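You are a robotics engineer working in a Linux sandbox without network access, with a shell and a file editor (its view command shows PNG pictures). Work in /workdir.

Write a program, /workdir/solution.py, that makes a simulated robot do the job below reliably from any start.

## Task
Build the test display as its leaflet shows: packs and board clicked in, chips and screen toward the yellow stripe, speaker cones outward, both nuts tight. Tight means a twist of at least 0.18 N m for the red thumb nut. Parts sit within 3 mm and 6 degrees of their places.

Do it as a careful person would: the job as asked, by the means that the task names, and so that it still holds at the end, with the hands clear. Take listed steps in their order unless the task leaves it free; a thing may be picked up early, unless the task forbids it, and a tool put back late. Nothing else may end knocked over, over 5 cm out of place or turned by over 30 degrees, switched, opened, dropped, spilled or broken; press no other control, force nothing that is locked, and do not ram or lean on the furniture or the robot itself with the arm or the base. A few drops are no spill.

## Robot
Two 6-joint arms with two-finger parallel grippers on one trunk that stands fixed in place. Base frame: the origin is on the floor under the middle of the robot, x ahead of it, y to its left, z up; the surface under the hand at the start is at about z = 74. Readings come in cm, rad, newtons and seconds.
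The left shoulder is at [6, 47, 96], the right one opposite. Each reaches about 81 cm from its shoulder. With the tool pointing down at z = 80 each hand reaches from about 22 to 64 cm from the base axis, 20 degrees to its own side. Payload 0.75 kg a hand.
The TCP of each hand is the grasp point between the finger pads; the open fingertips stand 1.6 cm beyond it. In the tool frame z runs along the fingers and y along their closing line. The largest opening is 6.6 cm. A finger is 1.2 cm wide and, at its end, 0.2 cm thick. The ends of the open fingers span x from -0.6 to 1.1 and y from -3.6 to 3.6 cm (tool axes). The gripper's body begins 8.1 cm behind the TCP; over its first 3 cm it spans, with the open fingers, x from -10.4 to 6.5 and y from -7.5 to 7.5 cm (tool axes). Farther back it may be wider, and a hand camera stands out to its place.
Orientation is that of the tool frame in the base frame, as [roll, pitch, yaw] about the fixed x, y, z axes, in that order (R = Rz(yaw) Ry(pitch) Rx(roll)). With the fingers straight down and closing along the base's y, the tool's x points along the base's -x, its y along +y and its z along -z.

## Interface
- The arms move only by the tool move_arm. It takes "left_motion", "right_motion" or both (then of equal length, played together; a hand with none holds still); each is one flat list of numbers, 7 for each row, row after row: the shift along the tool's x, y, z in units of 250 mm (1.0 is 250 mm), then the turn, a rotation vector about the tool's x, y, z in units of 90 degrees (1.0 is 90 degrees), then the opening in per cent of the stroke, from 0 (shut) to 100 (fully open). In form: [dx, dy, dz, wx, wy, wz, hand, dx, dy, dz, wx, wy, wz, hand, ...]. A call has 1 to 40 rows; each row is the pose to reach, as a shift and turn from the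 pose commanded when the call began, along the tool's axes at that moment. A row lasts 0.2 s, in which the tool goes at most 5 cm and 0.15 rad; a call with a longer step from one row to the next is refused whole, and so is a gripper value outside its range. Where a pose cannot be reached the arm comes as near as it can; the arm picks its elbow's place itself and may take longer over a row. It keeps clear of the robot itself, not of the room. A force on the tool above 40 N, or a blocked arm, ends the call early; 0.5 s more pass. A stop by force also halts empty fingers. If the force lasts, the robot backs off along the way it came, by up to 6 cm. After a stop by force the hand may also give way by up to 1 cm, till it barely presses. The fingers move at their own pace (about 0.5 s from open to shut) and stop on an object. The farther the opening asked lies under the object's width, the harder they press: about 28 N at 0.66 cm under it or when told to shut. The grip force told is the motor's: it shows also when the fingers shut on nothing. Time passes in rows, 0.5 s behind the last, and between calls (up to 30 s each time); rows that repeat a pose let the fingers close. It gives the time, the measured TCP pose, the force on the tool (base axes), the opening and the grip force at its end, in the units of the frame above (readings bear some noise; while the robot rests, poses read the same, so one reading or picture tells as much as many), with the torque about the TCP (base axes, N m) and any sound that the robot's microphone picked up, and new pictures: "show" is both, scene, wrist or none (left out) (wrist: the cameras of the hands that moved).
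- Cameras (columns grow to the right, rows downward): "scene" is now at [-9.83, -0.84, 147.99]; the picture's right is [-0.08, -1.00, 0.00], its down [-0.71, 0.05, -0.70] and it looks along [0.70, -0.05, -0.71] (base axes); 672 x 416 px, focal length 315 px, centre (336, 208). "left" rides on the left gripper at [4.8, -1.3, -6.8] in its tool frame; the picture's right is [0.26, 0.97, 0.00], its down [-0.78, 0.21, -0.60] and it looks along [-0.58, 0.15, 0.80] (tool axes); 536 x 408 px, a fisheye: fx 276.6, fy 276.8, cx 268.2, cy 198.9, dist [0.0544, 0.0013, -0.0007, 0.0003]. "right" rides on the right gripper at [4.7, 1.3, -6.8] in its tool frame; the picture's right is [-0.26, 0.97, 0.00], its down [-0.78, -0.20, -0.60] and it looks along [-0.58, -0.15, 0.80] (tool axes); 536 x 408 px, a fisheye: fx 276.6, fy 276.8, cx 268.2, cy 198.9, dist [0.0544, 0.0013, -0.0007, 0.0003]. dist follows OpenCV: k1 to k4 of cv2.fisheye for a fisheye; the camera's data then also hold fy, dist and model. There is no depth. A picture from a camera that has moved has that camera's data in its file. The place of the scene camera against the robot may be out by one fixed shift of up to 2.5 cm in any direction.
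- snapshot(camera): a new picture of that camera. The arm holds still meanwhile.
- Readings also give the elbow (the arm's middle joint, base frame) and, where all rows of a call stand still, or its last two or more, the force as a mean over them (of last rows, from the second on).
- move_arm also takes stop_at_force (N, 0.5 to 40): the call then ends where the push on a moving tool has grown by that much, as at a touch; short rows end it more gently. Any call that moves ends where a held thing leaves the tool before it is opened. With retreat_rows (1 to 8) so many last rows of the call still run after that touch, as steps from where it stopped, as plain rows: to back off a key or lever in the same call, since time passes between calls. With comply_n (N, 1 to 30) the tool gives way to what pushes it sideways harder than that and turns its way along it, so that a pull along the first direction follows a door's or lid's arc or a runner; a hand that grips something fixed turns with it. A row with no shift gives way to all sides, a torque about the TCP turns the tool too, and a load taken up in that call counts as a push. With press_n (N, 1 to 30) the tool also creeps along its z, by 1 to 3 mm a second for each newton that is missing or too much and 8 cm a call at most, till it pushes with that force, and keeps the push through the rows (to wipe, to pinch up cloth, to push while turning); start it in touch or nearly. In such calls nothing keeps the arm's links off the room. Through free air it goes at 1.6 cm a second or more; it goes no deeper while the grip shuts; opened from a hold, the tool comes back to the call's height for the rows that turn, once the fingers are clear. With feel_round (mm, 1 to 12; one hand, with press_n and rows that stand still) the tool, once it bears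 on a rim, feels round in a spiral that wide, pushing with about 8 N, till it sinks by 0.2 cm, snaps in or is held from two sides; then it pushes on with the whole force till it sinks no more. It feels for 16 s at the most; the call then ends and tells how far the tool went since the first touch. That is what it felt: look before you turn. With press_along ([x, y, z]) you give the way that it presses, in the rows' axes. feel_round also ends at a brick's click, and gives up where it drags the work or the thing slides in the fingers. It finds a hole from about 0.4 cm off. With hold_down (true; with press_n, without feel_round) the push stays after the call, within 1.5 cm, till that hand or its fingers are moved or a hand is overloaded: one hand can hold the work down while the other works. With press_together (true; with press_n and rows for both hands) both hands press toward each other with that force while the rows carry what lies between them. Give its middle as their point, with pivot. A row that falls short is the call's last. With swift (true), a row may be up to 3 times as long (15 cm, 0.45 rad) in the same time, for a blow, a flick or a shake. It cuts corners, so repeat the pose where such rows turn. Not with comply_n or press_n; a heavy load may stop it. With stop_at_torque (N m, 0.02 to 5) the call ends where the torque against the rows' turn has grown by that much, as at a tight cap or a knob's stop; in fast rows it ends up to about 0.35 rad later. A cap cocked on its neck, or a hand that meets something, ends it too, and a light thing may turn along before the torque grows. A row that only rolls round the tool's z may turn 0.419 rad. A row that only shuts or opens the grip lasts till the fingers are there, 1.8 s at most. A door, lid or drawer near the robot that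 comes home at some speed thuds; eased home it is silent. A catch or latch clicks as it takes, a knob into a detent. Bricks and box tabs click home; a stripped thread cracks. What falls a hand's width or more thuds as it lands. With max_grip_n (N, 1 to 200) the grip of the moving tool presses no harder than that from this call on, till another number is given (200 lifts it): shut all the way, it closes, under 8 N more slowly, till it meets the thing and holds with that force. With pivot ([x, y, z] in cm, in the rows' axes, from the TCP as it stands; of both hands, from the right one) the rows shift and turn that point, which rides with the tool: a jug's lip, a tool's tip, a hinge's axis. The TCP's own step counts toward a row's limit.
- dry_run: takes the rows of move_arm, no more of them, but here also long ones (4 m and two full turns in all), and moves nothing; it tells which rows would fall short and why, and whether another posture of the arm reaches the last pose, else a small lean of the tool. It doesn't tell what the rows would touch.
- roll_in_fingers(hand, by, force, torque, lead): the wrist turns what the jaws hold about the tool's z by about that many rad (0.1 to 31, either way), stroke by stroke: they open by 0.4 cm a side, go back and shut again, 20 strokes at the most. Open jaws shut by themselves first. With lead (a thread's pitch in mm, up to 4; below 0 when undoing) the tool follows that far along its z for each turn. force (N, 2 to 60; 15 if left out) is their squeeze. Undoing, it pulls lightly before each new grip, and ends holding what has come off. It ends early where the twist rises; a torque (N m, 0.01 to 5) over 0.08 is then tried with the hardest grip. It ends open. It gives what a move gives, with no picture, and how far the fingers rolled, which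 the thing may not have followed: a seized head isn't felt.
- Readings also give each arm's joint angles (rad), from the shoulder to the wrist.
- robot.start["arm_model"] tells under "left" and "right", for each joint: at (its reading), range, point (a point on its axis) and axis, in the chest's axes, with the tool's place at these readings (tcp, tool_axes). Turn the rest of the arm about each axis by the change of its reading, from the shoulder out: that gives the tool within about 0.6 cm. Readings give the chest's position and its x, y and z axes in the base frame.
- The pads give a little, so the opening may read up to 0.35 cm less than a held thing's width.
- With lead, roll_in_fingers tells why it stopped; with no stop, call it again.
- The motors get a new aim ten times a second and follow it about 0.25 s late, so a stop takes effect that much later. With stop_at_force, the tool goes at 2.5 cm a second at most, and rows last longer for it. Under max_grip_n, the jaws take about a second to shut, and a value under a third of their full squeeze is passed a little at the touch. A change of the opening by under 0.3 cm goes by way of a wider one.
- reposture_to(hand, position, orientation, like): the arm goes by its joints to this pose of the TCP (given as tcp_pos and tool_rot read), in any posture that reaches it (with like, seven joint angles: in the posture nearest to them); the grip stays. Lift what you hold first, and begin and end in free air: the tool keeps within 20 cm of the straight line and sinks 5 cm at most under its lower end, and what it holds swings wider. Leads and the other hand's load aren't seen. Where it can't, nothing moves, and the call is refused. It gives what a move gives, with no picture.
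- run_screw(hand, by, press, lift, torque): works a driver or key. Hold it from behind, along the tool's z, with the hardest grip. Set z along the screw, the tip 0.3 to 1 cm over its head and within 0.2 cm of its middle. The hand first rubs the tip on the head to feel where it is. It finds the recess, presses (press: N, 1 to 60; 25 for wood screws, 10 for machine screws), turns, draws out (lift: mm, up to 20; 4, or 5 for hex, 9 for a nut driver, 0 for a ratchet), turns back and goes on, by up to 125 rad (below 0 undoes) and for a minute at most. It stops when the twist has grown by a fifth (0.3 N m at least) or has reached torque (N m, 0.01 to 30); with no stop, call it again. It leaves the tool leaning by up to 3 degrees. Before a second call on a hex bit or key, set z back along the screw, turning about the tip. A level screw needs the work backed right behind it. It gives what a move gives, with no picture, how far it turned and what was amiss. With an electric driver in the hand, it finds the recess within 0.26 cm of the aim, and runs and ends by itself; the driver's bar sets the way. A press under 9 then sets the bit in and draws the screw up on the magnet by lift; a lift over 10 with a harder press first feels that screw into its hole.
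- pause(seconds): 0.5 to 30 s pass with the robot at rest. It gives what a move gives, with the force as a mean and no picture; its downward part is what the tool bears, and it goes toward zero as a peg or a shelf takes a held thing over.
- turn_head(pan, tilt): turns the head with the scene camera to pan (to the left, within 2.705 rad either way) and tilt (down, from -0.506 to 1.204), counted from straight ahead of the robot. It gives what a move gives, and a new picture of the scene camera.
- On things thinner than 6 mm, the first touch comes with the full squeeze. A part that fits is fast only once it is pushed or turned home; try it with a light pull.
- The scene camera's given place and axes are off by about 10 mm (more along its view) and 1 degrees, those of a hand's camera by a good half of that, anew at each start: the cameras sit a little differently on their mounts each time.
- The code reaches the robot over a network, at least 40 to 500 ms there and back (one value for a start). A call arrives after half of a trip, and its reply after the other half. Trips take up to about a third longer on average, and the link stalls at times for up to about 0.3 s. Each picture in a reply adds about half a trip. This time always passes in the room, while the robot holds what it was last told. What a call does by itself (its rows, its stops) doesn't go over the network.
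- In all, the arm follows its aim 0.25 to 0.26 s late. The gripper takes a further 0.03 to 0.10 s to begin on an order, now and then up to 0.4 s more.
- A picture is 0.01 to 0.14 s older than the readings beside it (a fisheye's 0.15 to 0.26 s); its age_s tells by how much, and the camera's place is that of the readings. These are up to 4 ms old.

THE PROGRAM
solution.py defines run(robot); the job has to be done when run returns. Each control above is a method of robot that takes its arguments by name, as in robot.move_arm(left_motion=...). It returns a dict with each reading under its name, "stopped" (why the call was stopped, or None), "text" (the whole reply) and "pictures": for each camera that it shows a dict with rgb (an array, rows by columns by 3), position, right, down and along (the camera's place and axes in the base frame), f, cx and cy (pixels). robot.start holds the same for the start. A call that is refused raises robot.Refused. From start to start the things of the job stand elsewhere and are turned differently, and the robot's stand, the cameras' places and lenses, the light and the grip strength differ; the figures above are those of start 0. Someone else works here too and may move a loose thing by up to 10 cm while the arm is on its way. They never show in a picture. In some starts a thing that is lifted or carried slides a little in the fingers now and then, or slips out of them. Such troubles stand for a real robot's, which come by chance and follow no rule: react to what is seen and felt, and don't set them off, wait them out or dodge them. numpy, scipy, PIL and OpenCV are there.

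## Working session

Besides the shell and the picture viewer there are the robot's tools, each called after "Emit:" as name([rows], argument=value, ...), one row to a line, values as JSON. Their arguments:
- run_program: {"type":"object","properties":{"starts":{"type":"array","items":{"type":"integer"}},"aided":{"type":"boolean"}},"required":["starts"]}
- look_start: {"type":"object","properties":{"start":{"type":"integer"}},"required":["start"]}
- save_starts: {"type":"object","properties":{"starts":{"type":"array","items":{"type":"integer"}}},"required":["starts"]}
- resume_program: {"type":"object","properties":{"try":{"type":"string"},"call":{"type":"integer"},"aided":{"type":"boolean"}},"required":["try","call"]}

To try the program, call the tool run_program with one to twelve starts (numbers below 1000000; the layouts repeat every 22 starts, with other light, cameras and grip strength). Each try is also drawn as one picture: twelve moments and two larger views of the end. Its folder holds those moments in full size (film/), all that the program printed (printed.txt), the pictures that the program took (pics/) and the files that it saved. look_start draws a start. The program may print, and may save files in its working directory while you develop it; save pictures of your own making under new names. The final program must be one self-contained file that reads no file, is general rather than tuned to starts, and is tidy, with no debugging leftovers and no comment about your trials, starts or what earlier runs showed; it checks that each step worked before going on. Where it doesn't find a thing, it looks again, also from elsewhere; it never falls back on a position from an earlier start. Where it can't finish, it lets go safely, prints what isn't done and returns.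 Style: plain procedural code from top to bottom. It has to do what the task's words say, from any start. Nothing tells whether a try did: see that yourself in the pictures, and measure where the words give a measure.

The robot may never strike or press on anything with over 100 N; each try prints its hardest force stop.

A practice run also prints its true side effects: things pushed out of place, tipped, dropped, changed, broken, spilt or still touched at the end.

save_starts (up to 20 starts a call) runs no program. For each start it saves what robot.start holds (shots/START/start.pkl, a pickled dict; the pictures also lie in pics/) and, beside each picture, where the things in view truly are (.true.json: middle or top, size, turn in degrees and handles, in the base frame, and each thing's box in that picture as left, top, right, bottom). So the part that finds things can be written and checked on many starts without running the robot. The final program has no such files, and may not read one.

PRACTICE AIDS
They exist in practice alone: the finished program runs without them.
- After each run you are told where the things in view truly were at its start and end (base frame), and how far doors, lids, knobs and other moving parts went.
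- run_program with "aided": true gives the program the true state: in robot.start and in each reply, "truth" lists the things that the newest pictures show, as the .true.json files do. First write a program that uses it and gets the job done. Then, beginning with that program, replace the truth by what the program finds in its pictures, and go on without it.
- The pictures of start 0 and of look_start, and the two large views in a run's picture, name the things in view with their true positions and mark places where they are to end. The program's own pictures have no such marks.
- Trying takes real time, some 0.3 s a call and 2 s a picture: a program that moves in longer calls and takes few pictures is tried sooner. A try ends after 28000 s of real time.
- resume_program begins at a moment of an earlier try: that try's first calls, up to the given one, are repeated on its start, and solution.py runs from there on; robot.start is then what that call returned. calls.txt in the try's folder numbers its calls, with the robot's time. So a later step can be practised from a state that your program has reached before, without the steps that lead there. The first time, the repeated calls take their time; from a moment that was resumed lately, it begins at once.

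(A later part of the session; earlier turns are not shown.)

Emit:
run_program(starts=[61,76,82,84,69,92,74,63,73,78,71])

```text
start 61: the program ran to its end; ended at 1426 s after 614 calls; force stops 0; side effects: none; picture: runs/021_start61/film.png
truly, at the start (base frame, cm): screen panel middle [30.7, 10.6, 78.6], turned -93.0 degrees; back wall middle [51.7, 9.6, 78.6], turned -93.0 degrees; display lid middle [51.7, -9.2, 76.7], turned -94.0 degrees; slotted post middle [54.7, -25.0, 78.9], turned -94.0 degrees; slotted post middle [54.2, -32.1, 78.9], turned -90.0 degrees; slotted post middle [59.9, -25.5, 78.8], turned -94.0 degrees; slotted post middle [59.5, -32.5, 78.8], turned -94.0 degrees; speaker plate middle [45.2, 14.0, 78.6], turned -93.0 degrees; speaker plate middle [44.9, 5.8, 78.6], turned -93.0 degrees; driver board middle [37.4, 10.3, 77.9], turned -93.0 degrees; battery pack middle [50.8, -25.7, 77.8], turned -76.0 degrees; red thumb nut middle [39.9, -24.2, 75.3], turned 86.0 degrees; battery pack middle [50.1, -33.6, 77.5], turned 90.0 degrees; red thumb nut middle [40.4, -28.8, 75.3], turned -173.0 degrees; panel rack middle [41.2, 10.1, 74.8], turned -93.0 degrees; display base middle [40.5, -9.5, 79.8], turned -90.0 degrees
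truly, at the end (base frame, cm): screen panel middle [37.4, -9.6, 79.8], turned -90.0 degrees; back wall middle [43.4, -9.5, 79.8], turned -90.0 degrees; display lid middle [40.5, -9.5, 85.0], turned -90.0 degrees; slotted post middle [37.4, -2.8, 79.5], turned 0.0 degrees; slotted post middle [43.4, -16.3, 79.5], turned 1.0 degrees; slotted post middle [37.5, -16.4, 79.5], turned 0.0 degrees; slotted post middle [43.4, -2.7, 79.5], turned 0.0 degrees; speaker plate middle [40.3, -3.1, 79.8], turned -179.0 degrees; speaker plate middle [40.5, -16.0, 79.8], turned 0.0 degrees; red thumb nut middle [43.5, -16.3, 84.9], turned -160.0 degrees; red thumb nut middle [37.4, -2.8, 84.9], turned -42.0 degrees; hood nut middle [43.5, 44.2, 88.9], turned -90.0 degrees; filter hood middle [43.5, 44.2, 84.0], turned 90.0 degrees; clogged filter middle [43.5, 44.2, 82.9], turned 90.0 degrees; clean filter middle [36.0, 29.7, 77.1], turned 90.0 degrees; fume extractor middle [43.5, 44.2, 81.8], turned -90.0 degrees
The display is built.
614 1426

start 76: the program ran to its end; ended at 1513 s after 689 calls; force stops 0; side effects: none; picture: runs/021_start76/film.png
truly, at the start (base frame, cm): screen panel middle [38.4, 16.4, 78.6], turned -86.0 degrees; back wall middle [59.3, 17.8, 78.6], turned -86.0 degrees; display lid middle [59.2, -5.2, 76.7], turned -85.0 degrees; slotted post middle [56.0, -20.2, 78.8], turned -95.0 degrees; slotted post middle [55.5, -27.2, 78.8], turned -95.0 degrees; slotted post middle [61.5, -20.7, 78.8], turned -95.0 degrees; slotted post middle [61.0, -27.6, 78.8], turned -95.0 degrees; speaker plate middle [52.4, 21.4, 78.6], turned -86.0 degrees; speaker plate middle [53.0, 13.3, 78.6], turned -86.0 degrees; driver board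 middle [45.1, 16.8, 77.9], turned -86.0 degrees; battery pack middle [40.4, -27.5, 77.9], turned 137.0 degrees; red thumb nut middle [43.9, -18.8, 75.3], turned 157.0 degrees; battery pack middle [48.0, -26.7, 77.9], turned -95.0 degrees; red thumb nut middle [52.0, -24.7, 75.3], turned -5.0 degrees; post board middle [50.8, -23.3, 75.2], turned -95.0 degrees; display base middle [45.5, -4.5, 79.8], turned -90.0 degrees
truly, at the end (base frame, cm): screen panel middle [42.2, -4.3, 79.8], turned -91.0 degrees; display lid middle [45.2, -4.4, 85.0], turned -91.0 degrees; slotted post middle [42.4, 2.5, 79.5], turned -1.0 degrees; slotted post middle [42.2, -11.1, 79.5], turned -1.0 degrees; slotted post middle [48.3, 2.4, 79.5], turned -1.0 degrees; slotted post middle [48.2, -11.2, 79.5], turned 0.0 degrees; speaker plate middle [45.3, 2.1, 79.8], turned 179.0 degrees; speaker plate middle [45.2, -10.8, 79.8], turned -1.0 degrees; red thumb nut middle [42.3, 2.5, 84.9], turned 159.0 degrees; red thumb nut middle [48.2, -11.2, 84.9], turned 87.0 degrees; clean filter middle [41.0, 34.7, 77.1], turned 90.0 degrees; hood nut middle [48.5, 49.2, 88.9], turned -90.0 degrees; filter hood middle [48.5, 49.2, 84.0], turned 90.0 degrees; clogged filter middle [48.5, 49.2, 82.9], turned 90.0 degrees; fume extractor middle [48.5, 49.2, 81.8], turned -90.0 degrees; panel rack middle [48.8, 17.2, 74.8], turned -86.0 degrees
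The display is built.
689 1513

start 82: the program ran to its end; ended at 1510 s after 661 calls; force stops 2, the hardest at 40 N; side effects: none; picture: runs/021_start82/film.png
truly, at the start (base frame, cm): screen panel middle [38.5, 11.1, 78.6], turned -86.0 degrees; back wall middle [59.4, 12.6, 78.6], turned -86.0 degrees; display lid middle [59.1, -9.3, 76.7], turned -105.0 degrees; slotted post middle [49.9, -26.6, 78.8], turned -94.0 degrees; slotted post middle [49.4, -33.6, 78.8], turned -94.0 degrees; slotted post middle [55.4, -27.0, 78.8], turned -94.0 degrees; slotted post middle [54.9, -33.9, 78.8], turned -94.0 degrees; speaker plate middle [52.5, 16.2, 78.6], turned -86.0 degrees; speaker plate middle [53.1, 8.0, 78.6], turned -86.0 degrees; driver board middle [45.2, 11.6, 77.9], turned -86.0 degrees; battery pack middle [41.4, -27.1, 78.5], turned 146.0 degrees; red thumb nut middle [35.9, -27.2, 75.3], turned -159.0 degrees; battery pack middle [44.7, -32.9, 77.9], turned 85.0 degrees; red thumb nut middle [39.3, -33.0, 75.3], turned -138.0 degrees; display base middle [45.5, -9.5, 79.8], turned -90.0 degrees; panel rack middle [48.9, 11.9, 74.8], turned -86.0 degrees
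truly, at the end (base frame, cm): screen panel middle [31.0, 8.5, 74.3], turned -78.0 degrees; back wall middle [48.4, -9.4, 79.8], turned -90.0 degrees; display lid middle [59.1, -9.3, 76.7], turned -105.0 degrees; slotted post middle [42.5, -2.6, 79.5], turned 1.0 degrees; slotted post middle [42.4, -16.2, 79.5], turned -92.0 degrees; slotted post middle [48.4, -2.6, 79.5], turned -90.0 degrees; slotted post middle [48.4, -16.2, 79.5], turned 1.0 degrees; speaker plate middle [45.5, -3.0, 79.8], turned 180.0 degrees; speaker plate middle [45.4, -15.9, 79.8], turned 0.0 degrees; driver board middle [43.9, -9.4, 79.1], turned -90.0 degrees; battery pack middle [46.5, -6.8, 78.6], turned -91.0 degrees; red thumb nut middle [35.7, -27.3, 75.3], turned -158.0 degrees; battery pack middle [46.5, -12.0, 78.6], turned 90.0 degrees; red thumb nut middle [39.1, -33.1, 75.3], turned -137.0 degrees; hood nut middle [48.5, 44.2, 88.9], turned -90.0 degrees; filter hood middle [48.5, 44.2, 84.0], turned 90.0 degrees
screen: the right arm was stopped: stopped in row 13 (right hand): the force on the tool passed its limit at 40 N (the readings are from after the stop); the commanded pose is now the measured one
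screen: the left arm was stopped: stopped in row 2 (left hand): the force on the tool passed its limit at 40 N (the readings are from after the stop); the commanded pose is now the measured one
screen: the screen is not seen in the hand
screen: the screen is not seen in the hand
screen: the screen is not where it was
screen: the screen is not where it was
screen: the screen is not where it was
screen: the screen is not where it was
screen: the screen is not where it was
screen: the screen is not where it was
screen: the screen is not where it was
screen: the screen is not where it was
Not done: screen, lid, front left nut, back right nut
661 1510

start 84: the program ran to its end; ended at 220 s after 79 calls; force stops 0; side effects: none; picture: runs/021_start84/film.png
truly, at the start (base frame, cm): screen panel middle [29.1, 5.4, 78.6], turned -89.0 degrees; back wall middle [50.1, 5.9, 78.6], turned -89.0 degrees; display lid middle [47.1, -15.2, 76.7], turned -93.0 degrees; slotted post middle [42.4, -30.0, 78.8], turned -95.0 degrees; slotted post middle [41.8, -37.0, 78.8], turned -95.0 degrees; slotted post middle [47.9, -30.5, 78.8], turned -95.0 degrees; slotted post middle [47.3, -37.4, 78.8], turned -95.0 degrees; speaker plate middle [43.4, 9.9, 78.6], turned -89.0 degrees; speaker plate middle [43.6, 1.7, 78.6], turned -89.0 degrees; driver board middle [35.9, 5.6, 77.9], turned -89.0 degrees; battery pack middle [30.0, -32.9, 76.4], turned -46.0 degrees; red thumb nut middle [28.0, -28.7, 75.3], turned 85.0 degrees; battery pack middle [31.5, -36.9, 77.9], turned -99.0 degrees; red thumb nut middle [27.2, -35.8, 75.4], turned 85.0 degrees; display base middle [35.5, -14.5, 79.8], turned -90.0 degrees; panel rack middle [39.6, 5.7, 74.8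], turned -89.0 degrees
truly, at the end (base frame, cm): screen panel middle [29.1, 5.4, 78.6], turned -89.0 degrees; back wall middle [50.1, 5.9, 78.6], turned -89.0 degrees; display lid middle [47.1, -15.2, 76.7], turned -93.0 degrees; slotted post middle [42.4, -30.0, 78.8], turned -95.0 degrees; slotted post middle [41.8, -37.0, 78.8], turned -95.0 degrees; slotted post middle [47.9, -30.5, 78.8], turned -95.0 degrees; slotted post middle [47.3, -37.4, 78.8], turned -95.0 degrees; speaker plate middle [43.4, 9.9, 78.6], turned -89.0 degrees; speaker plate middle [43.6, 1.7, 78.6], turned -89.0 degrees; driver board middle [35.9, 5.6, 77.9], turned -89.0 degrees; battery pack middle [30.0, -32.9, 76.4], turned -46.0 degrees; red thumb nut middle [28.0, -28.7, 75.3], turned 85.0 degrees; battery pack middle [31.5, -36.9, 77.9], turned -99.0 degrees; red thumb nut middle [27.2, -35.8, 75.4], turned 85.0 degrees; hood nut middle [38.5, 39.2, 88.9], turned -90.0 degrees; filter hood middle [38.5, 39.2, 84.0], turned 90.0 degrees
Giving up: the kit was not found
Not done: left pack, right pack, driver board, back left post, back right post, front left post, front right post, right speaker, left speaker, back wall, screen, lid, front left nut, back right nut
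79 219

start 69: the program ran to its end; ended at 1663 s after 689 calls; force stops 0; side effects: none; picture: runs/021_start69/film.png
truly, at the start (base frame, cm): screen panel middle [34.9, 13.1, 78.6], turned -89.0 degrees; back wall middle [55.9, 13.4, 78.6], turned -89.0 degrees; display lid middle [53.0, -9.6, 76.7], turned -96.0 degrees; slotted post middle [50.6, -25.7, 78.8], turned -89.0 degrees; slotted post middle [50.8, -32.7, 78.8], turned -89.0 degrees; slotted post middle [56.1, -25.6, 78.8], turned -89.0 degrees; slotted post middle [56.3, -32.6, 78.8], turned -89.0 degrees; speaker plate middle [49.2, 17.4, 78.6], turned -89.0 degrees; speaker plate middle [49.3, 9.2, 78.6], turned -89.0 degrees; driver board middle [41.6, 13.2, 77.9], turned -89.0 degrees; battery pack middle [36.5, -22.7, 75.6], turned 96.0 degrees; red thumb nut middle [36.1, -26.1, 75.3], turned 91.0 degrees; battery pack middle [43.3, -33.0, 77.9], turned -89.0 degrees; red thumb nut middle [36.3, -33.1, 75.3], turned 91.0 degrees; post board middle [45.7, -29.3, 75.2], turned -89.0 degrees; display base middle [40.5, -9.5, 79.8], turned -90.0 degrees
truly, at the end (base frame, cm): screen panel middle [37.4, -9.6, 79.8], turned -89.0 degrees; display lid middle [40.4, -9.5, 85.0], turned 90.0 degrees; slotted post middle [37.4, -16.4, 79.5], turned 1.0 degrees; slotted post middle [37.3, -2.8, 79.5], turned 1.0 degrees; slotted post middle [43.4, -16.3, 79.5], turned 1.0 degrees; speaker plate middle [40.4, -16.0, 79.8], turned 1.0 degrees; red thumb nut middle [37.3, -2.8, 84.9], turned -154.0 degrees; red thumb nut middle [43.4, -16.3, 84.9], turned -56.0 degrees; hood nut middle [43.5, 44.2, 88.9], turned -90.0 degrees; filter hood middle [43.5, 44.2,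 84.0], turned 90.0 degrees; clean filter middle [36.0, 29.7, 77.1], turned 90.0 degrees; clogged filter middle [43.5, 44.2, 82.9], turned 90.0 degrees; fume extractor middle [43.5, 44.2, 81.8], turned -90.0 degrees; post board middle [45.5, -29.4, 75.2], turned -89.0 degrees; red scrap tray middle [50.5, 29.2, 75.8], turned -90.0 degrees; display base middle [40.3, -9.5, 79.8], turned -89.0 degrees
The display is built.
689 1663

start 92: the program ran to its end; ended at 1862 s after 854 calls; force stops 0; side effects: none; picture: runs/021_start92/film.png
truly, at the start (base frame, cm): screen panel middle [39.5, 24.8, 78.6], turned -82.0 degrees; back wall middle [60.3, 27.7, 78.6], turned -82.0 degrees; display lid middle [59.9, 6.0, 76.7], turned -93.0 degrees; slotted post middle [50.6, -9.4, 78.8], turned -83.0 degrees; slotted post middle [51.5, -16.4, 78.8], turned -83.0 degrees; slotted post middle [56.0, -8.7, 78.8], turned -83.0 degrees; slotted post middle [57.0, -15.7, 78.8], turned -83.0 degrees; speaker plate middle [53.2, 30.9, 78.6], turned -82.0 degrees; speaker plate middle [54.3, 22.8, 78.6], turned -82.0 degrees; driver board middle [46.2, 25.8, 77.9], turned -82.0 degrees; battery pack middle [43.1, -10.3, 77.9], turned -83.0 degrees; red thumb nut middle [36.2, -11.3, 75.3], turned 97.0 degrees; battery pack middle [47.3, -12.2, 77.9], turned 107.0 degrees; red thumb nut middle [35.3, -16.9, 75.3], turned -124.0 degrees; post board middle [46.1, -13.6, 75.2], turned -83.0 degrees; panel rack middle [49.9, 26.3, 74.8], turned -82.0 degrees
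truly, at the end (base frame, cm): screen panel middle [42.4, 5.6, 79.8], turned -91.0 degrees; display lid middle [45.4, 5.5, 85.0], turned -91.0 degrees; slotted post middle [42.4, 12.4, 79.5], turned -1.0 degrees; slotted post middle [48.4, 12.3, 79.5], turned -91.0 degrees; slotted post middle [42.3, -1.2, 79.5], turned -1.0 degrees; speaker plate middle [45.4, 12.0, 79.8], turned 179.0 degrees; red thumb nut middle [48.2, -1.3, 84.9], turned 130.0 degrees; red thumb nut middle [42.4, 12.4, 84.9], turned 157.0 degrees; clean filter middle [41.0, 44.7, 77.1], turned 90.0 degrees; filter hood middle [48.5, 59.2, 84.0], turned 90.0 degrees; panel rack middle [49.8, 26.4, 74.8], turned -82.0 degrees; post board middle [45.9, -13.6, 75.2], turned -82.0 degrees; fume extractor middle [48.5, 59.2, 81.8], turned -90.0 degrees; red scrap tray middle [55.5, 44.2, 75.8], turned -90.0 degrees
lid: the lid slipped out
The display is built.
854 1862

start 74: the program ran to its end; ended at 1335 s after 619 calls; force stops 0; side effects: none; picture: runs/021_start74/film.png
truly, at the start (base frame, cm): screen panel middle [30.6, 19.0, 78.6], turned -90.0 degrees; back wall middle [51.6, 18.9, 78.6], turned -90.0 degrees; display lid middle [53.2, 0.1, 76.7], turned -77.0 degrees; slotted post middle [53.2, -15.1, 78.8], turned -91.0 degrees; slotted post middle [53.0, -22.1, 78.8], turned -91.0 degrees; slotted post middle [58.7, -15.3, 78.8], turned -91.0 degrees; slotted post middle [58.5, -22.3, 78.8], turned -91.0 degrees; speaker plate middle [45.0, 23.0, 78.6], turned -90.0 degrees; speaker plate middle [45.0, 14.8, 78.6], turned -90.0 degrees; driver board middle [37.4, 19.0, 77.9], turned -90.0 degrees; battery pack middle [48.8, -13.5, 77.9], turned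 69.0 degrees; red thumb nut middle [46.8, -19.0, 75.6], turned -60.0 degrees; battery pack middle [42.4, -16.1, 77.9], turned -89.0 degrees; red thumb nut middle [38.5, -21.8, 75.3], turned 89.0 degrees; post board middle [48.1, -18.5, 75.2], turned -91.0 degrees; display base middle [40.5, 0.5, 79.8], turned -90.0 degrees
truly, at the end (base frame, cm): screen panel middle [30.4, 19.1, 78.6], turned -90.0 degrees; back wall middle [47.8, 19.0, 75.9], turned 175.0 degrees; display lid middle [53.2, 0.1, 76.7], turned -77.0 degrees; slotted post middle [43.5, -6.3, 79.5], turned 0.0 degrees; slotted post middle [43.8, 7.3, 79.5], turned -92.0 degrees; slotted post middle [37.8, 7.4, 79.5], turned 0.0 degrees; slotted post middle [37.5, -6.2, 79.5], turned -1.0 degrees; speaker plate middle [40.8, 7.0, 79.8], turned 179.0 degrees; speaker plate middle [40.5, -5.9, 79.8], turned -1.0 degrees; driver board middle [39.1, 0.5, 79.1], turned -91.0 degrees; battery pack middle [41.7, -2.1, 78.6], turned 90.0 degrees; red thumb nut middle [46.5, -19.0, 75.6], turned -61.0 degrees; battery pack middle [41.8, 3.1, 78.6], turned -91.0 degrees; red thumb nut middle [38.2, -21.8, 75.3], turned 88.0 degrees; clean filter middle [36.0, 39.7, 77.1], turned 90.0 degrees; filter hood middle [43.5, 54.2, 84.0], turned 90.0 degrees
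wall: the wall does not go in
wall: the wall is not seen in the hand
back wall: the wall is not seen in the hand
wall: the wall is not seen in the hand
back wall: the wall is not where it was
back wall: the wall is not where it was
back wall: the wall is not where it was
back wall: the wall is not where it was
back wall: the wall is not where it was
back wall: the wall is not where it was
back wall: the wall is not where it was
back wall: the wall is not where it was
Not done: back wall, screen, lid, front left nut, back right nut
619 1335

start 63: the program ran to its end; ended at 1722 s after 746 calls; force stops 0; side effects: none; picture: runs/021_start63/film.png
truly, at the start (base frame, cm): screen panel middle [31.4, 19.1, 78.6], turned -91.0 degrees; back wall middle [52.4, 18.8, 78.6], turned -91.0 degrees; display lid middle [52.8, 0.2, 76.7], turned -80.0 degrees; slotted post middle [52.3, -15.9, 78.8], turned -97.0 degrees; slotted post middle [51.4, -22.8, 78.8], turned -97.0 degrees; slotted post middle [57.8, -16.6, 78.8], turned -97.0 degrees; slotted post middle [56.9, -23.5, 78.8], turned -97.0 degrees; speaker plate middle [45.8, 23.0, 78.6], turned -91.0 degrees; speaker plate middle [45.7, 14.8, 78.6], turned -91.0 degrees; driver board middle [38.1, 19.0, 77.9], turned -91.0 degrees; battery pack middle [44.9, -14.9, 77.9], turned -97.0 degrees; red thumb nut middle [41.0, -15.0, 75.3], turned 178.0 degrees; battery pack middle [48.5, -13.4, 77.9], turned 83.0 degrees; red thumb nut middle [38.9, -19.8, 75.3], turned 56.0 degrees; panel rack middle [41.9, 18.9, 74.8], turned -91.0 degrees; display base middle [40.5, 0.5, 79.8], turned -90.0 degrees
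truly, at the end (base frame, cm): screen panel middle [37.4, 0.6, 79.8], turned -91.0 degrees; display lid middle [40.4, 0.4, 85.0], turned -91.0 degrees; slotted post middle [37.3, -6.3, 79.5], turned 0.0 degrees; slotted post middle [43.5, 7.2, 79.5], turned -91.0 degrees; slotted post middle [37.5, 7.3, 79.5], turned -1.0 degrees; speaker plate middle [40.5, 6.9, 79.8], turned 179.0 degrees; red thumb nut middle [37.5, 7.3, 84.9], turned 82.0 degrees; red thumb nut middle [43.3, -6.4, 84.9], turned 158.0 degrees; clean filter middle [36.0, 39.7, 77.1], turned 90.0 degrees; filter hood middle [43.5, 54.2, 84.0], turned 90.0 degrees; clogged filter middle [43.5, 54.2, 82.9], turned 90.0 degrees; fume extractor middle [43.5, 54.2, 81.8], turned -90.0 degrees; panel rack middle [41.7, 19.0, 74.8], turned -91.0 degrees; red scrap tray middle [50.5, 39.2, 75.8], turned -90.0 degrees; post board middle [46.6, -18.9, 75.2], turned -97.0 degrees
front left nut: the nut is not where it was
The display is built.
746 1722

start 73: the program ran to its end; ended at 212 s after 80 calls; force stops 0; side effects: none; picture: runs/021_start73/film.png
truly, at the start (base frame, cm): screen panel middle [33.0, 20.6, 78.6], turned -85.0 degrees; back wall middle [54.0, 22.4, 78.6], turned -85.0 degrees; display lid middle [53.9, -1.7, 76.7], turned -101.0 degrees; slotted post middle [44.3, -16.1, 78.8], turned -86.0 degrees; slotted post middle [44.8, -23.1, 78.8], turned -86.0 degrees; slotted post middle [49.8, -15.8, 78.8], turned -86.0 degrees; slotted post middle [50.2, -22.7, 78.8], turned -86.0 degrees; speaker plate middle [47.0, 25.9, 78.6], turned -85.0 degrees; speaker plate middle [47.7, 17.7, 78.6], turned -85.0 degrees; driver board middle [39.7, 21.2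, 77.9], turned -85.0 degrees; battery pack middle [40.4, -21.6, 77.9], turned -87.0 degrees; red thumb nut middle [29.2, -19.5, 75.3], turned 7.0 degrees; battery pack middle [32.1, -24.9, 75.6], turned 128.0 degrees; red thumb nut middle [34.4, -16.2, 75.4], turned 161.0 degrees; post board middle [39.5, -20.0, 75.2], turned -86.0 degrees; display base middle [40.5, 0.5, 79.8], turned -90.0 degrees
truly, at the end (base frame, cm): screen panel middle [33.0, 20.6, 78.6], turned -85.0 degrees; back wall middle [54.0, 22.4, 78.6], turned -85.0 degrees; display lid middle [53.9, -1.7, 76.7], turned -101.0 degrees; slotted post middle [44.3, -16.1, 78.8], turned -86.0 degrees; slotted post middle [44.8, -23.1, 78.8], turned -86.0 degrees; slotted post middle [49.8, -15.8, 78.8], turned -86.0 degrees; slotted post middle [50.2, -22.7, 78.8], turned -86.0 degrees; speaker plate middle [47.0, 25.9, 78.6], turned -85.0 degrees; speaker plate middle [47.7, 17.7, 78.6], turned -85.0 degrees; driver board middle [39.7, 21.2, 77.9], turned -85.0 degrees; battery pack middle [40.4, -21.6, 77.9], turned -87.0 degrees; red thumb nut middle [29.2, -19.5, 75.3], turned 7.0 degrees; battery pack middle [32.1, -24.9, 75.6], turned 128.0 degrees; red thumb nut middle [34.4, -16.2, 75.4], turned 161.0 degrees; clean filter middle [36.0, 39.7, 77.1], turned 90.0 degrees; hood nut middle [43.5, 54.2, 88.9], turned -90.0 degrees
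Giving up: the kit was not found
Not done: left pack, right pack, driver board, back left post, back right post, front left post, front right post, right speaker, left speaker, back wall, screen, lid, front left nut, back right nut
80 212

start 78: the program ran to its end; ended at 1725 s after 668 calls; force stops 0; side effects: none; picture: runs/021_start78/film.png
truly, at the start (base frame, cm): screen panel middle [29.7, 23.9, 78.6], turned -90.0 degrees; back wall middle [50.7, 23.8, 78.6], turned -90.0 degrees; display lid middle [51.1, 5.0, 76.7], turned -91.0 degrees; slotted post middle [46.3, -16.3, 78.8], turned -95.0 degrees; slotted post middle [45.7, -23.3, 78.8], turned -95.0 degrees; slotted post middle [51.8, -16.8, 78.8], turned -95.0 degrees; slotted post middle [51.2, -23.8, 78.8], turned -95.0 degrees; speaker plate middle [44.0, 27.9, 78.6], turned -90.0 degrees; speaker plate middle [44.0, 19.7, 78.6], turned -90.0 degrees; driver board middle [36.4, 23.8, 77.9], turned -90.0 degrees; battery pack middle [38.9, -15.6, 77.9], turned -95.0 degrees; red thumb nut middle [31.9, -15.1, 75.3], turned 85.0 degrees; battery pack middle [31.5, -19.0, 75.6], turned 92.0 degrees; red thumb nut middle [29.4, -26.0, 75.1], turned 50.0 degrees; post board middle [41.0, -19.4, 75.2], turned -95.0 degrees; display base middle [35.5, 0.5, 79.8], turned -90.0 degrees
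truly, at the end (base frame, cm): screen panel middle [32.5, 0.4, 79.8], turned -90.0 degrees; display lid middle [35.4, 0.4, 85.0], turned -91.0 degrees; slotted post middle [32.5, 7.3, 79.5], turned -91.0 degrees; slotted post middle [32.4, -6.3, 79.5], turned -1.0 degrees; slotted post middle [38.5, 7.3, 79.5], turned -91.0 degrees; speaker plate middle [35.5, 6.9, 79.8], turned 179.0 degrees; red thumb nut middle [32.5, 7.3, 84.9], turned 95.0 degrees; red thumb nut middle [38.4, -6.4, 84.9], turned 126.0 degrees; hood nut middle [38.5, 54.2, 88.9], turned -90.0 degrees; clean filter middle [31.0, 39.7, 77.1], turned 90.0 degrees; filter hood middle [38.5, 54.2, 84.0], turned 90.0 degrees; clogged filter middle [38.5, 54.2, 82.9], turned 90.0 degrees; panel rack middle [40.1, 23.9, 74.8], turned -90.0 degrees; fume extractor middle [38.5, 54.2, 81.8], turned -90.0 degrees; red scrap tray middle [45.5, 39.2, 75.8], turned -90.0 degrees; post board middle [40.8, -19.5, 75.2], turned -95.0 degrees
front left nut: the nut is not where it was
The display is built.
668 1725

start 71: the program ran to its end; ended at 1410 s after 611 calls; force stops 0; side effects: none; picture: runs/021_start71/film.png
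truly, at the start (base frame, cm): screen panel middle [33.3, 22.6, 78.6], turned -93.0 degrees; back wall middle [54.3, 21.6, 78.6], turned -93.0 degrees; display lid middle [56.1, 1.2, 76.7], turned -82.0 degrees; slotted post middle [48.4, -14.7, 78.8], turned -83.0 degrees; slotted post middle [49.2, -21.6, 78.8], turned -83.0 degrees; slotted post middle [53.8, -14.0, 78.8], turned -83.0 degrees; slotted post middle [54.7, -21.0, 78.8], turned -83.0 degrees; speaker plate middle [47.8, 26.0, 78.6], turned -93.0 degrees; speaker plate middle [47.4, 17.8, 78.6], turned -93.0 degrees; driver board middle [40.0, 22.3, 77.9], turned -93.0 degrees; battery pack middle [40.9, -15.5, 77.9], turned -83.0 degrees; red thumb nut middle [34.0, -16.5, 75.3], turned 97.0 degrees; battery pack middle [45.8, -22.7, 77.9], turned 104.0 degrees; red thumb nut middle [41.9, -23.7, 75.7], turned -152.0 degrees; post board middle [43.8, -18.8, 75.2], turned -83.0 degrees; display base middle [40.5, 0.5, 79.8], turned -90.0 degrees
truly, at the end (base frame, cm): screen panel middle [37.3, 0.4, 79.8], turned -92.0 degrees; display lid middle [40.2, 0.4, 85.0], turned -92.0 degrees; slotted post middle [37.1, -6.4, 79.5], turned -2.0 degrees; slotted post middle [43.1, -6.6, 79.5], turned -2.0 degrees; slotted post middle [37.5, 7.2, 79.5], turned -91.0 degrees; red thumb nut middle [37.5, 7.2, 84.9], turned -45.0 degrees; red thumb nut middle [43.1, -6.6, 84.9], turned 64.0 degrees; clean filter middle [36.0, 39.7, 77.1], turned 90.0 degrees; filter hood middle [43.5, 54.2, 84.0], turned 90.0 degrees; clogged filter middle [43.5, 54.2, 82.9], turned 90.0 degrees; panel rack middle [43.7, 22.1, 74.8], turned -93.0 degrees; fume extractor middle [43.5, 54.2, 81.8], turned -90.0 degrees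; red scrap tray middle [50.5, 39.2, 75.8], turned -90.0 degrees; post board middle [43.3, -19.2, 75.2], turned -83.0 degrees
The display is built.
611 1410
```

```bash
cd /workdir; cat src/j_find.py; cat runs/021_start84/trace.txt | cut -c1-170 | head -120
```

```text
# ----------------------------------------------------------------------------------------------
# Finding things
# ----------------------------------------------------------------------------------------------
TINTS = {"pack": BLUE, "nut": RED, "lid": YELLOW}
TABLE_TINT = np.float32([0.69, 1.0, 1.34])
KIT_EXTENT = (22.0, 33.0)  # from the base to the leaflets behind it and to the other equipment on its left
DECK_SHADOW = 24.0  # up to here the robot's deck may hide the table from the scene camera


def overview(job, attempt):
    """A picture of the scene camera with the arms out of the way."""
    for arm in job.arms.values():
        park(job, arm)
    pan, tilt = ((0.0, 0.85), (0.25, 0.75), (-0.25, 0.95))[attempt % 3]
    view = make_view(order(job, "turn_head", pan=pan, tilt=tilt)["pictures"]["scene"])
    view.T = pose(job.scene_shift) @ view.T
    return view


def search_table(job, view, group, known):
    """Puts a flat thing, with what stands in it, where it fits the scene picture best; gives the fit's score."""
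    level, rated, best = group[0].T[2, 3], [], (0.0, group[0].T)
    for y in (-30, 0, 30):
        grid = np.array(list(itertools.product(np.arange(-22, 22.1), np.arange(-15, 15), [0])))
        centre = np.array([43, y, level])
        grid = grid[[all(box_distance(apply(inv(t.T), [centre + p]) * [1, 1, 0], t.shape) > 3 for t in known) for p in grid]]
        for yaw in np.arange(0, 360, 9) * DEG if len(grid) else ():
            carry_along(group, pose(centre, rot(EZ * yaw)))
            scores = sweep(view, group, [view.table], grid, 2.0)
            rated.append((scores.max(), pose(centre + grid[scores.argmax()], rot(EZ * yaw))))
    for _, T in sorted(rated, key=lambda r: -r[0])[:8]:
        carry_along(group, T)
        score = fit(view, group, known + [view.table], freedom([0.7, 0.7, 0], [0, 0, 4]), T[:3, 3]).score
        best = max(best, (score, group[0].T), key=lambda r: r[0])
    carry_along(group, best[1])
    trace("scene", group[0].name, best[0], best[1][:2, 3], heading(best[1]) / DEG)
    return best[0]


def without_cast(light):
    """Takes the camera's colour cast out of a picture by the table's pale blue."""
    r, g, b = np.moveaxis(light, 2, 0)
    table = light[(b > 1.15 * r) & (b < 1.8 * g) & (b < 0.93) & (g < 0.93) & (g > 0.12)]
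    return light * TABLE_TINT / np.median(table / table[:, 1:2], 0) if len(table) > 500 else light


def tint_map(view, colour):
    """From -1 to 1 for each pixel: how surely it is of one of the TINTS, glare or not."""
    r, g, b = np.moveaxis(without_cast(view.light), 2, 0)
    leads = {BLUE: (np.minimum(b - 2.1 * g + 1.1 * r, b - r) / (b + 0.02) - 0.21) / 0.08,
             RED: (np.minimum(r - 3 * g + 2 * b, r - b) / (r + 0.03) - 0.3) / 0.2,
             YELLOW: ((np.minimum(r, g) - b) / (np.maximum(r, g) + 0.03) - 0.32) / 0.08}
    return np.clip(leads[colour], -1, 1)


def evidence(job, view, colour):
    """For each pixel: what speaks for the colour, for a dark and for a pale face, and how far known things are."""
    height, width = view.rgb.shape[:2]
    pixels = np.stack(np.meshgrid(np.arange(0.5, width, 2), np.arange(0.5, height, 2)), -1).reshape(-1, 2)
    depth, _, known, _ = cast(view.T[:3, 3], rays_of(view, pixels), in_the_way(job, view, []))
    depth, taken = (cv2.resize(np.float32(a).reshape(height // 2, -1), (width, height), interpolation=cv2.INTER_NEAREST)
                    for a in (depth * in_picture(view, pixels, 1), (known == colour).all(1)))
    tint = tint_map(view, colour)
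    bright = view.light.max(2)
    pale = np.clip(bright / np.percentile(view.light, 85) / 0.3, 0, 2) - 1
    hole = 1 - bright / (cv2.morphologyEx(bright, cv2.MORPH_CLOSE, np.ones((9, 9))) + 0.01)
    other = np.maximum(tint_map(view, RED if colour == BLUE else BLUE), 0)
    faces = [np.minimum(tint, 1 - cv2.dilate(taken, np.ones((5, 5)))),
             np.minimum(-tint, -pale) if colour == BLUE else 8 * hole * (tint > 0), np.minimum(-tint, pale * 0.5)]
    return Record(view=view, faces=np.float32(faces * (1 - other)).reshape(3, -1), depth=depth.ravel())


@functools.cache
def skin_of(kind):
    """Points spread over a part, about its middle: their normals, areas and faces (coloured, dark or pale)."""
    form, pieces = SHAPES[kind], []
    spacing = form.radius / 9
    for way in np.vstack([np.eye(3), -np.eye(3)]):
        spans = [np.linspace(-h, h, 2 * int(2 * h / spacing) + 3)[1::2] * (w == 0) for h, w in zip(form.high - form.middle, way)]
        rays = unit(np.unique(list(itertools.product(*spans)), axis=0) - way * 900)
        distance, owner, colour, normal = cast(form.middle + way * 900, rays, [thing(kind, form, np.eye(4))])
        keep = (owner == 0) & (normal @ way > np.abs(normal).max(1) - 1e-3)
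        area = (form.high - form.low)[way == 0].prod() / len(rays)
        face = np.where((colour == TINTS[kind]).all(1), 0, np.where(colour.max(1) < 100, 1, 2))
        pieces.append([a[keep] for a in (way * 900 + rays * distance[:, None], normal * area / np.maximum(normal @ way, 0.5)[:, None], face)])
    return [np.concatenate(p) for p in zip(*pieces)]


def look_up(clue, points):
    """The pixel of each point, and whether it is in plain view."""
    height, width = clue.view.rgb.shape[:2]
    pixels = np.rint(project(clue.view, points)).astype(int)
    index = np.clip(pixels[..., 1], 0, height - 1) * width + np.clip(pixels[..., 0], 0, width - 1)
    return index, np.linalg.norm(points - clue.view.T[:3, 3], axis=-1) < clue.depth[index] + 0.4


def likeness(clues, kind, places, turns, level):
    """For each pose of a part's middle: the area that shows as it should less the area that doesn't, and both together."""
    local, normals, faces = skin_of(kind)
    points, normals = places[:, None] + local @ turns.transpose(0, 2, 1), normals @ turns.transpose(0, 2, 1)
    score = whole = 0
    for clue in clues:
        index, free = look_up(clue, points)
        area = np.maximum((normals * unit(clue.view.T[:3, 3] - points)).sum(2), 0) * free
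        score, whole = score + (area * clue.faces[faces, index]).sum(1), whole + area.sum(1)
    low = points[..., 2].min(1) - level
    return score - whole * (np.maximum(-low, 0) + np.maximum(low - 1.5, 0)) * 0.3, whole


def resting_turns(kind):
    tips = [EY * tip for tip in range(0, 16 if kind == "lid" else 91, 15)] + [EX * 90] * (kind == "pack")
    return np.array([rot(EZ * yaw * DEG) @ rot(tip * DEG) for tip in tips for yaw in range(0, 360, 15)])


def search_loose(job, views, kind, around, level):
    """The part of this kind, lying at about this level, that best explains the patches of its colour in all the views, or None."""
    clues, dice = [evidence(job, view, TINTS[kind]) for view in views], np.random.default_rng(0)
    steps = np.arange(-18, 18, 0.5)
    spots = np.array(list(itertools.product(steps + around[0], steps + around[1], level + np.arange(0.8, 4.5, 0.6))))
    votes = np.array([clue.faces[0, index] * free for clue in clues for index, free in [look_up(clue, spots)]])
    spots = spots[(votes.sum(0) > 1.5) & (votes.min(0) > -0.5) & (spots[:, 0] < job.back + 2) & (spots[:, 1] < job.side)]
    if not len(spots):
        return None
    turns = dice.choice(resting_turns(kind), 4000)
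    places = dice.choice(spots, 4000) * [1, 1, 0] + dice.normal(size=(4000, 3)) * 0.3
    places[:, 2] += level + 0.5 - (skin_of(kind)[0] @ turns[:, 2].T).min(0)
    scores = np.concatenate([likeness(clues, kind, p, R, level)[0] for p, R in zip(np.split(places, 10), np.split(turns, 10))])
    for keep, size in [(60, 1.0)] * 3 + [(25, 0.6)] * 4 + [(10, 0.35)] * 4 + [(3, 0.15)] * 4:
        best, rows = np.argsort(-scores)[:keep], np.arange(keep)
        jitter = dice.normal(size=(400 // keep, keep, 6)) * dice.random((400 // keep, keep, 1)) * size * np.repeat([0.5, 0.25], 3)
        jitter[0] = 0
        places = (places[best] + jitter[..., :3]).reshape(-1, 3)
        turns = Rotation.from_rotvec(jitter[..., 3:].reshape(-1, 3)).as_matrix() @ np.tile(turns[best], (400 // keep, 1, 1))
        scores, whole = likeness(clues, kind, places, turns, level)
        best = scores.reshape(-1, keep).argmax(0) * keep + rows
        places, turns, scores, whole = places[best], turns[best], scores[best], whole[best]
    best = scores.argmax()
    part = thing(kind, SHAPES[kind], pose(places[best], turns[best]) @ pose(-SHAPES[kind].middle))
    trace("loose", kind, scores[best] / whole[best], whole[best], places[best], lean(part.T) / DEG, heading(part.T) / DEG)
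    return set_to_rest(job, part) if scores[best] > 0.3 * whole[best] and whole[best] > 1.5 * part.shape.radius ** 2 else None


def set_to_rest(job, part):
    """A part that seems nearly upright stands upright, most likely on the table or the tray, and none is sunk into them."""
    if lean(part.T) < {"nut": 20, "lid": 2}.get(part.name, 10) * DEG:
        part.T = pose(middle(part), rot(EZ * heading(part.T))) @ pose(-part.shape.middle)
        level = min((TABLE_TOP, TABLE_TOP + STOCK_LEVEL), key=lambda z: abs(z - part.T[2, 3]))
        if abs(level - part.T[2, 3]) < 0.3:
            part.T[2, 3] = level
    points = apply(part.T, np.vstack([s.points for s in part.shape.solids]))
    over_tray = (np.abs(apply(inv(job.tray.T), points)) < job.tray.shape.high - 0.6)[:, :2].all(1)
    part.T[2, 3] += max((TABLE_TOP + STOCK_LEVEL * over_tray - points[:, 2]).max(), 0)
    return part


def is_missing(job, kind):
    return sum(t.name == kind for t in job.things) < sum(name == kind for _, name, *_ in SEATS)


def confirm(job, arm, part):
    """Measures the edges of a part from two sides; tells whether it is really there."""
    attend(job, part, freedom(0.6, 6), middle(part))
    seen = [look_at(job, arm, part, middle(part), (45, 60), rank=rank) and measure(job, take_view(job, arm), part) for rank in (0, 2)]
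    job.part = None
    return any(seen) and bool(set_to_rest(job, part))


def find_loose(job, kinds, around):
    """Looks for missing parts by their colour, near a place and then farther off; tells whether all are found."""
    levels = [TABLE_TOP] + [TABLE_TOP + POST_TOP] * ("screen" in job.seated)
    for offset in ((0, 0), (-7, 0), (0, 12), (0, -12), (-8, 24), (-8, -24), (10, 0)):
        target, views = np.r_[around[:2] + offset, TABLE_TOP + 1], []
        arm = nearest_arm(job, target)
        park(job, other_arm(job, arm))
        for distance, swing, dip in ((31, -45, 55), (29, -10, 40), (29, 0, 72), (31, 35, 50)):
            if look_from(job, arm, target, distance, swing, dip):
                views.append(take_view(job, arm))
        for kind, level in itertools.product(kinds, levels):
            while is_missing(job, kind) and len(views) > 1 and (part := search_loose(job, views, kind, target, level)):
                job.things.append(part)
                if kind == "lid" and not confirm(job, arm, part):
                    job.things.pop()
                    break
        if not any(is_missing(job, kind) for kind in kinds):
            return True
    return False


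def inspect(job, item, slide, twist):
    """Measures a flat thing, with what stands in it, from near by; tells whether it was seen."""
    arm = nearest_arm(job, middle(item))
    park(job, other_arm(job, arm))
    if item is job.base:
        jostle_base(job, slide, twist)
    else:
        attend(job, item, freedom([slide, slide, 0.05], [0.2, 0.2, twist]))
    return any(look_from(job, arm, middle(item), 31, swing, dip) and measure(job, take_view(job, arm), item, 0.35)
               for swing, dip in ((0, 55), (-35, 45), (30, 65)))


def bare_spots(job, view):
    """The places in front of the base where the picture shows nothing but table."""
    def colours(points):
        return np.log(pixel_values(view.light, project(view, points)) + 0.01)

    near = colours(apply(job.base.T, [(-6.5, y, 0) for y in range(-7, 8)]))
    ring = np.array([(r * np.cos(a), r * np.sin(a), 0) for r in (1.2, 2.6) for a in np.arange(8) * np.pi / 4])
    spots = [np.r_[job.base.T[:2, 3] + (x, y), TABLE_TOP] for x, ys in ((-10.6, range(-12, 13, 4)), (-8.8, (-4, 0, 4))) for y in ys]
    rings = [spot + ring for spot in spots]
    changes = [colours(points[points[:, 0] > min(DECK_SHADOW, points[:, 0].max() - 0.1)]) - np.median(near, 0) for points in rings]
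    return [spot for spot, change in zip(spots, changes) if np.abs(change).max() < 0.9 and np.ptp(change, axis=1).max() < 0.35]


def survey(job):
    """Finds the kit and learns the errors of both arms; tells whether that worked."""
    for attempt in range(3):
        view, job.things, scores = overview(job, attempt), [], []
        for name, level in (("base", 0), ("rack", 0), ("tray", 0), ("lid", LID_LEVEL)):
            carrier = thing(name, SHAPES[name], shift(z=TABLE_TOP + level))
            group = [carrier] + [thing(part, SHAPES[part], carrier.T @ shift(x, y, STOCK_LEVEL), carrier) for part, x, y in STOCK.get(name, [])]
            scores.append(search_table(job, view, group, job.things))
            job.things += group
        job.base, rack, job.tray, lid = (t for t in job.things if t.home is None)
        (job.back, job.side), seeming = job.base.T[:2, 3] + KIT_EXTENT, job.base.T
        jostle_base(job, 1.5, 2.0)
        if min(scores) > 0.3 and all(park(job, other_arm(job, arm)) or calibrate(job, arm) for arm in job.arms.values()):
            view.T = job.base.T @ inv(seeming) @ view.T
            (job.back, job.side), job.spots = job.base.T[:2, 3] + KIT_EXTENT, bare_spots(job, view)
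            trace("SPOTS", len(job.spots))
            if all(inspect(job, item, 0.9, 3.0) for item in (job.tray, lid, rack)):
                return find_loose(job, ("pack", "nut"), middle(job.tray)) or any(t.name == "pack" for t in job.things)
    return False


def find_carrier(job, carrier):
    """Looks for a standing thing, with what stands in it, where it was and then all over the table; tells whether it is found."""
    if inspect(job, carrier, 0.8, 6.0):
        return True
    group = group_of(job, carrier)
    for attempt in range(3):
        view, before = overview(job, attempt), carrier.T
        others = [t for t in job.things if not among(t, group) and t.name not in ("pack", "nut") and not holder_of(job, t)]
        if search_table(job, view, group, others) > 0.3 and inspect(job, carrier, 0.9, 3.0):
            return True
        carry_along(group, before)
    return False


def find_again(job, part):
    """Looks for a part by its colour, or else for what it stands in."""
    trace("FIND AGAIN", part.name)
    if part.name not in TINTS:
        return find_carrier(job, part.home or part)
    if part.home is job.base:
        find_carrier(job, job.base)
    job.things, job.part = [t for t in job.things if t is not part], None
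    if not find_loose(job, [part.name], middle(part)):
        job.things.append(part)
3 8s scene base 0.76 [38.7 -13.3] -0.55
3 8s scene rack 0.64 [42.9 7.14] 1.22
3 8s scene tray 0.39 [58.8 27.3] 2.36
3 8s scene lid 0.54 [50.4 -14.0] -4.18
5 29s mount left 0.89 197.25 [-7.82 -3.24 4.25 0.01 0.81 -0.21]
5 29s measure base left 0.80 1215 [-37.9 -26.2 2.99 -1.89 -0.38 -0.73] 
7 33s mount left 0.77 197.25 [-0.02 0.06 -0.07 0.13 0.02 -0.04]
7 33s measure base left 0.78 1121 [-0.09 1.09 -0.11 -0.13 0.04 0.02] 
9 37s measure base left 0.77 1275 [1.07 -0.42 0.10 0.32 -0.25 0.15] 
11 41s measure base left 0.81 1249 [0.45 -1.47 0.00 -0.01 -0.05 -0.07] 
14 50s mount right 0.94 168.05 [-0.00 2.02 -6.23 0.50 0.34 -0.43]
14 50s measure base right 0.72 1169 [-7.83 -5.51 3.61 -1.30 -2.30 2.61] 
16 54s mount right 0.89 168.05 [0.08 -0.03 0.02 -0.01 0.06 0.03]
16 54s measure base right 0.79 1143 [-0.37 0.03 -0.22 0.32 -0.20 0.05] 
18 58s measure base right 0.72 1319 [0.21 -1.27 1.32 -0.24 -0.37 -0.03] 
20 62s measure base right 0.77 1339 [0.22 0.01 0.54 0.00 -0.12 -0.07] 
20 62s SPOTS 8
23 70s measure tray left 0.18 546 [4.29 -25.1 0.82 -0.13 0.06 -0.42] UNSEEN
25 74s measure tray left 0.23 618 [-26.3 -14.2 -1.51 0.14 0.17 -2.03] UNSEEN
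27 79s measure tray left 0.18 632 [-8.14 -31.7 1.17 -0.54 0.38 -3.96] UNSEEN
29 85s scene base 0.76 [36.2 -13.3] -0.64
29 85s scene rack 0.64 [40.4 7.16] 1.04
29 85s scene tray 0.41 [56.3 27.4] 3.22
29 85s scene lid 0.53 [47.8 -13.9] 177.04
31 99s mount left 0.93 197.25 [0.01 0.03 -0.09 -0.01 0.12 -0.07]
31 99s measure base left 0.79 1116 [3.25 -6.41 0.05 -0.01 -0.09 0.90] 
33 104s mount left 0.79 197.25 [-0.03 0.00 -0.04 0.03 -0.01 -0.00]
33 104s measure base left 0.77 1140 [-0.17 0.65 -0.00 -0.05 -0.05 -0.08] 
35 107s measure base left 0.78 1272 [0.78 -0.22 0.05 0.06 -0.17 0.03] 
37 111s measure base left 0.81 1245 [0.10 -0.49 0.05 -0.04 -0.09 -0.01] 
40 120s mount right 0.94 168.05 [0.00 -0.02 -0.02 0.05 0.05 0.01]
40 120s measure base right 0.71 1127 [-0.02 0.36 -0.03 -0.04 -0.16 0.00] 
42 124s mount right 0.88 168.05 [0.03 -0.02 0.01 0.00 0.04 0.02]
42 124s measure base right 0.79 1145 [-0.12 0.05 -0.34 0.04 -0.12 -0.03] 
44 128s measure base right 0.72 1308 [0.99 -0.84 0.46 -0.12 -0.22 -0.09] 
46 132s measure base right 0.77 1352 [-0.13 0.41 0.02 0.11 0.01 -0.01] 
46 132s SPOTS 8
49 139s measure tray left 0.17 528 [-10.4 -24.0 0.19 -0.21 0.06 0.50] UNSEEN
51 143s measure tray left 0.25 626 [-25.9 -15.4 -0.44 0.04 0.10 -2.96] UNSEEN
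53 148s measure tray left 0.18 625 [-6.35 -31.8 1.62 -0.48 0.22 -4.02] UNSEEN
55 154s scene base 0.75 [36.9 -15.2] -0.56
55 154s scene rack 0.64 [41.0 5.25] 1.03
55 154s scene tray 0.38 [38.1 -33.9] 174.14
55 154s scene lid 0.50 [48.7 -15.8] -4.43
57 168s mount left 0.93 197.25 [0.01 0.02 -0.05 -0.02 0.07 -0.04]
57 168s measure base left 0.80 1129 [-4.38 12.9 -0.18 -0.00 -0.14 0.82] 
59 173s mount left 0.78 197.25 [-0.04 -0.00 -0.03 0.01 -0.02 0.01]
59 173s measure base left 0.78 1125 [-0.26 0.24 -0.08 0.00 -0.03 0.01] 
61 176s measure base left 0.78 1254 [0.81 0.00 0.08 0.02 -0.18 0.00] 
63 180s measure base left 0.80 1251 [-0.27 0.21 -0.18 -0.00 -0.04 0.01] 
66 189s mount right 0.94 168.40 [-0.01 -0.01 0.00 0.04 0.02 0.01]
66 189s measure base right 0.70 1140 [-0.06 -0.10 -0.28 -0.01 -0.11 0.02] 
68 193s mount right 0.90 168.05 [0.03 -0.02 0.01 0.00 0.04 0.02]
68 193s measure base right 0.79 1136 [-0.09 0.23 -0.26 0.07 -0.12 0.01] 
70 197s measure base right 0.71 1319 [0.66 -0.45 0.27 -0.10 -0.17 -0.04] 
72 201s measure base right 0.77 1336 [0.24 0.21 0.19 0.03 -0.13 0.00] 
72 201s SPOTS 8
74 205s measure tray right 0.25 658 [4.90 1.79 0.17 0.05 -0.15 0.90] UNSEEN
76 210s measure tray right 0.32 658 [5.12 1.07 0.24 0.05 -0.25 1.02] UNSEEN
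78 215s measure tray right 0.26 466 [5.03 1.71 0.21 -0.08 -0.07 0.97] UNSEEN
78 215s TROUBLE the kit was not found
```

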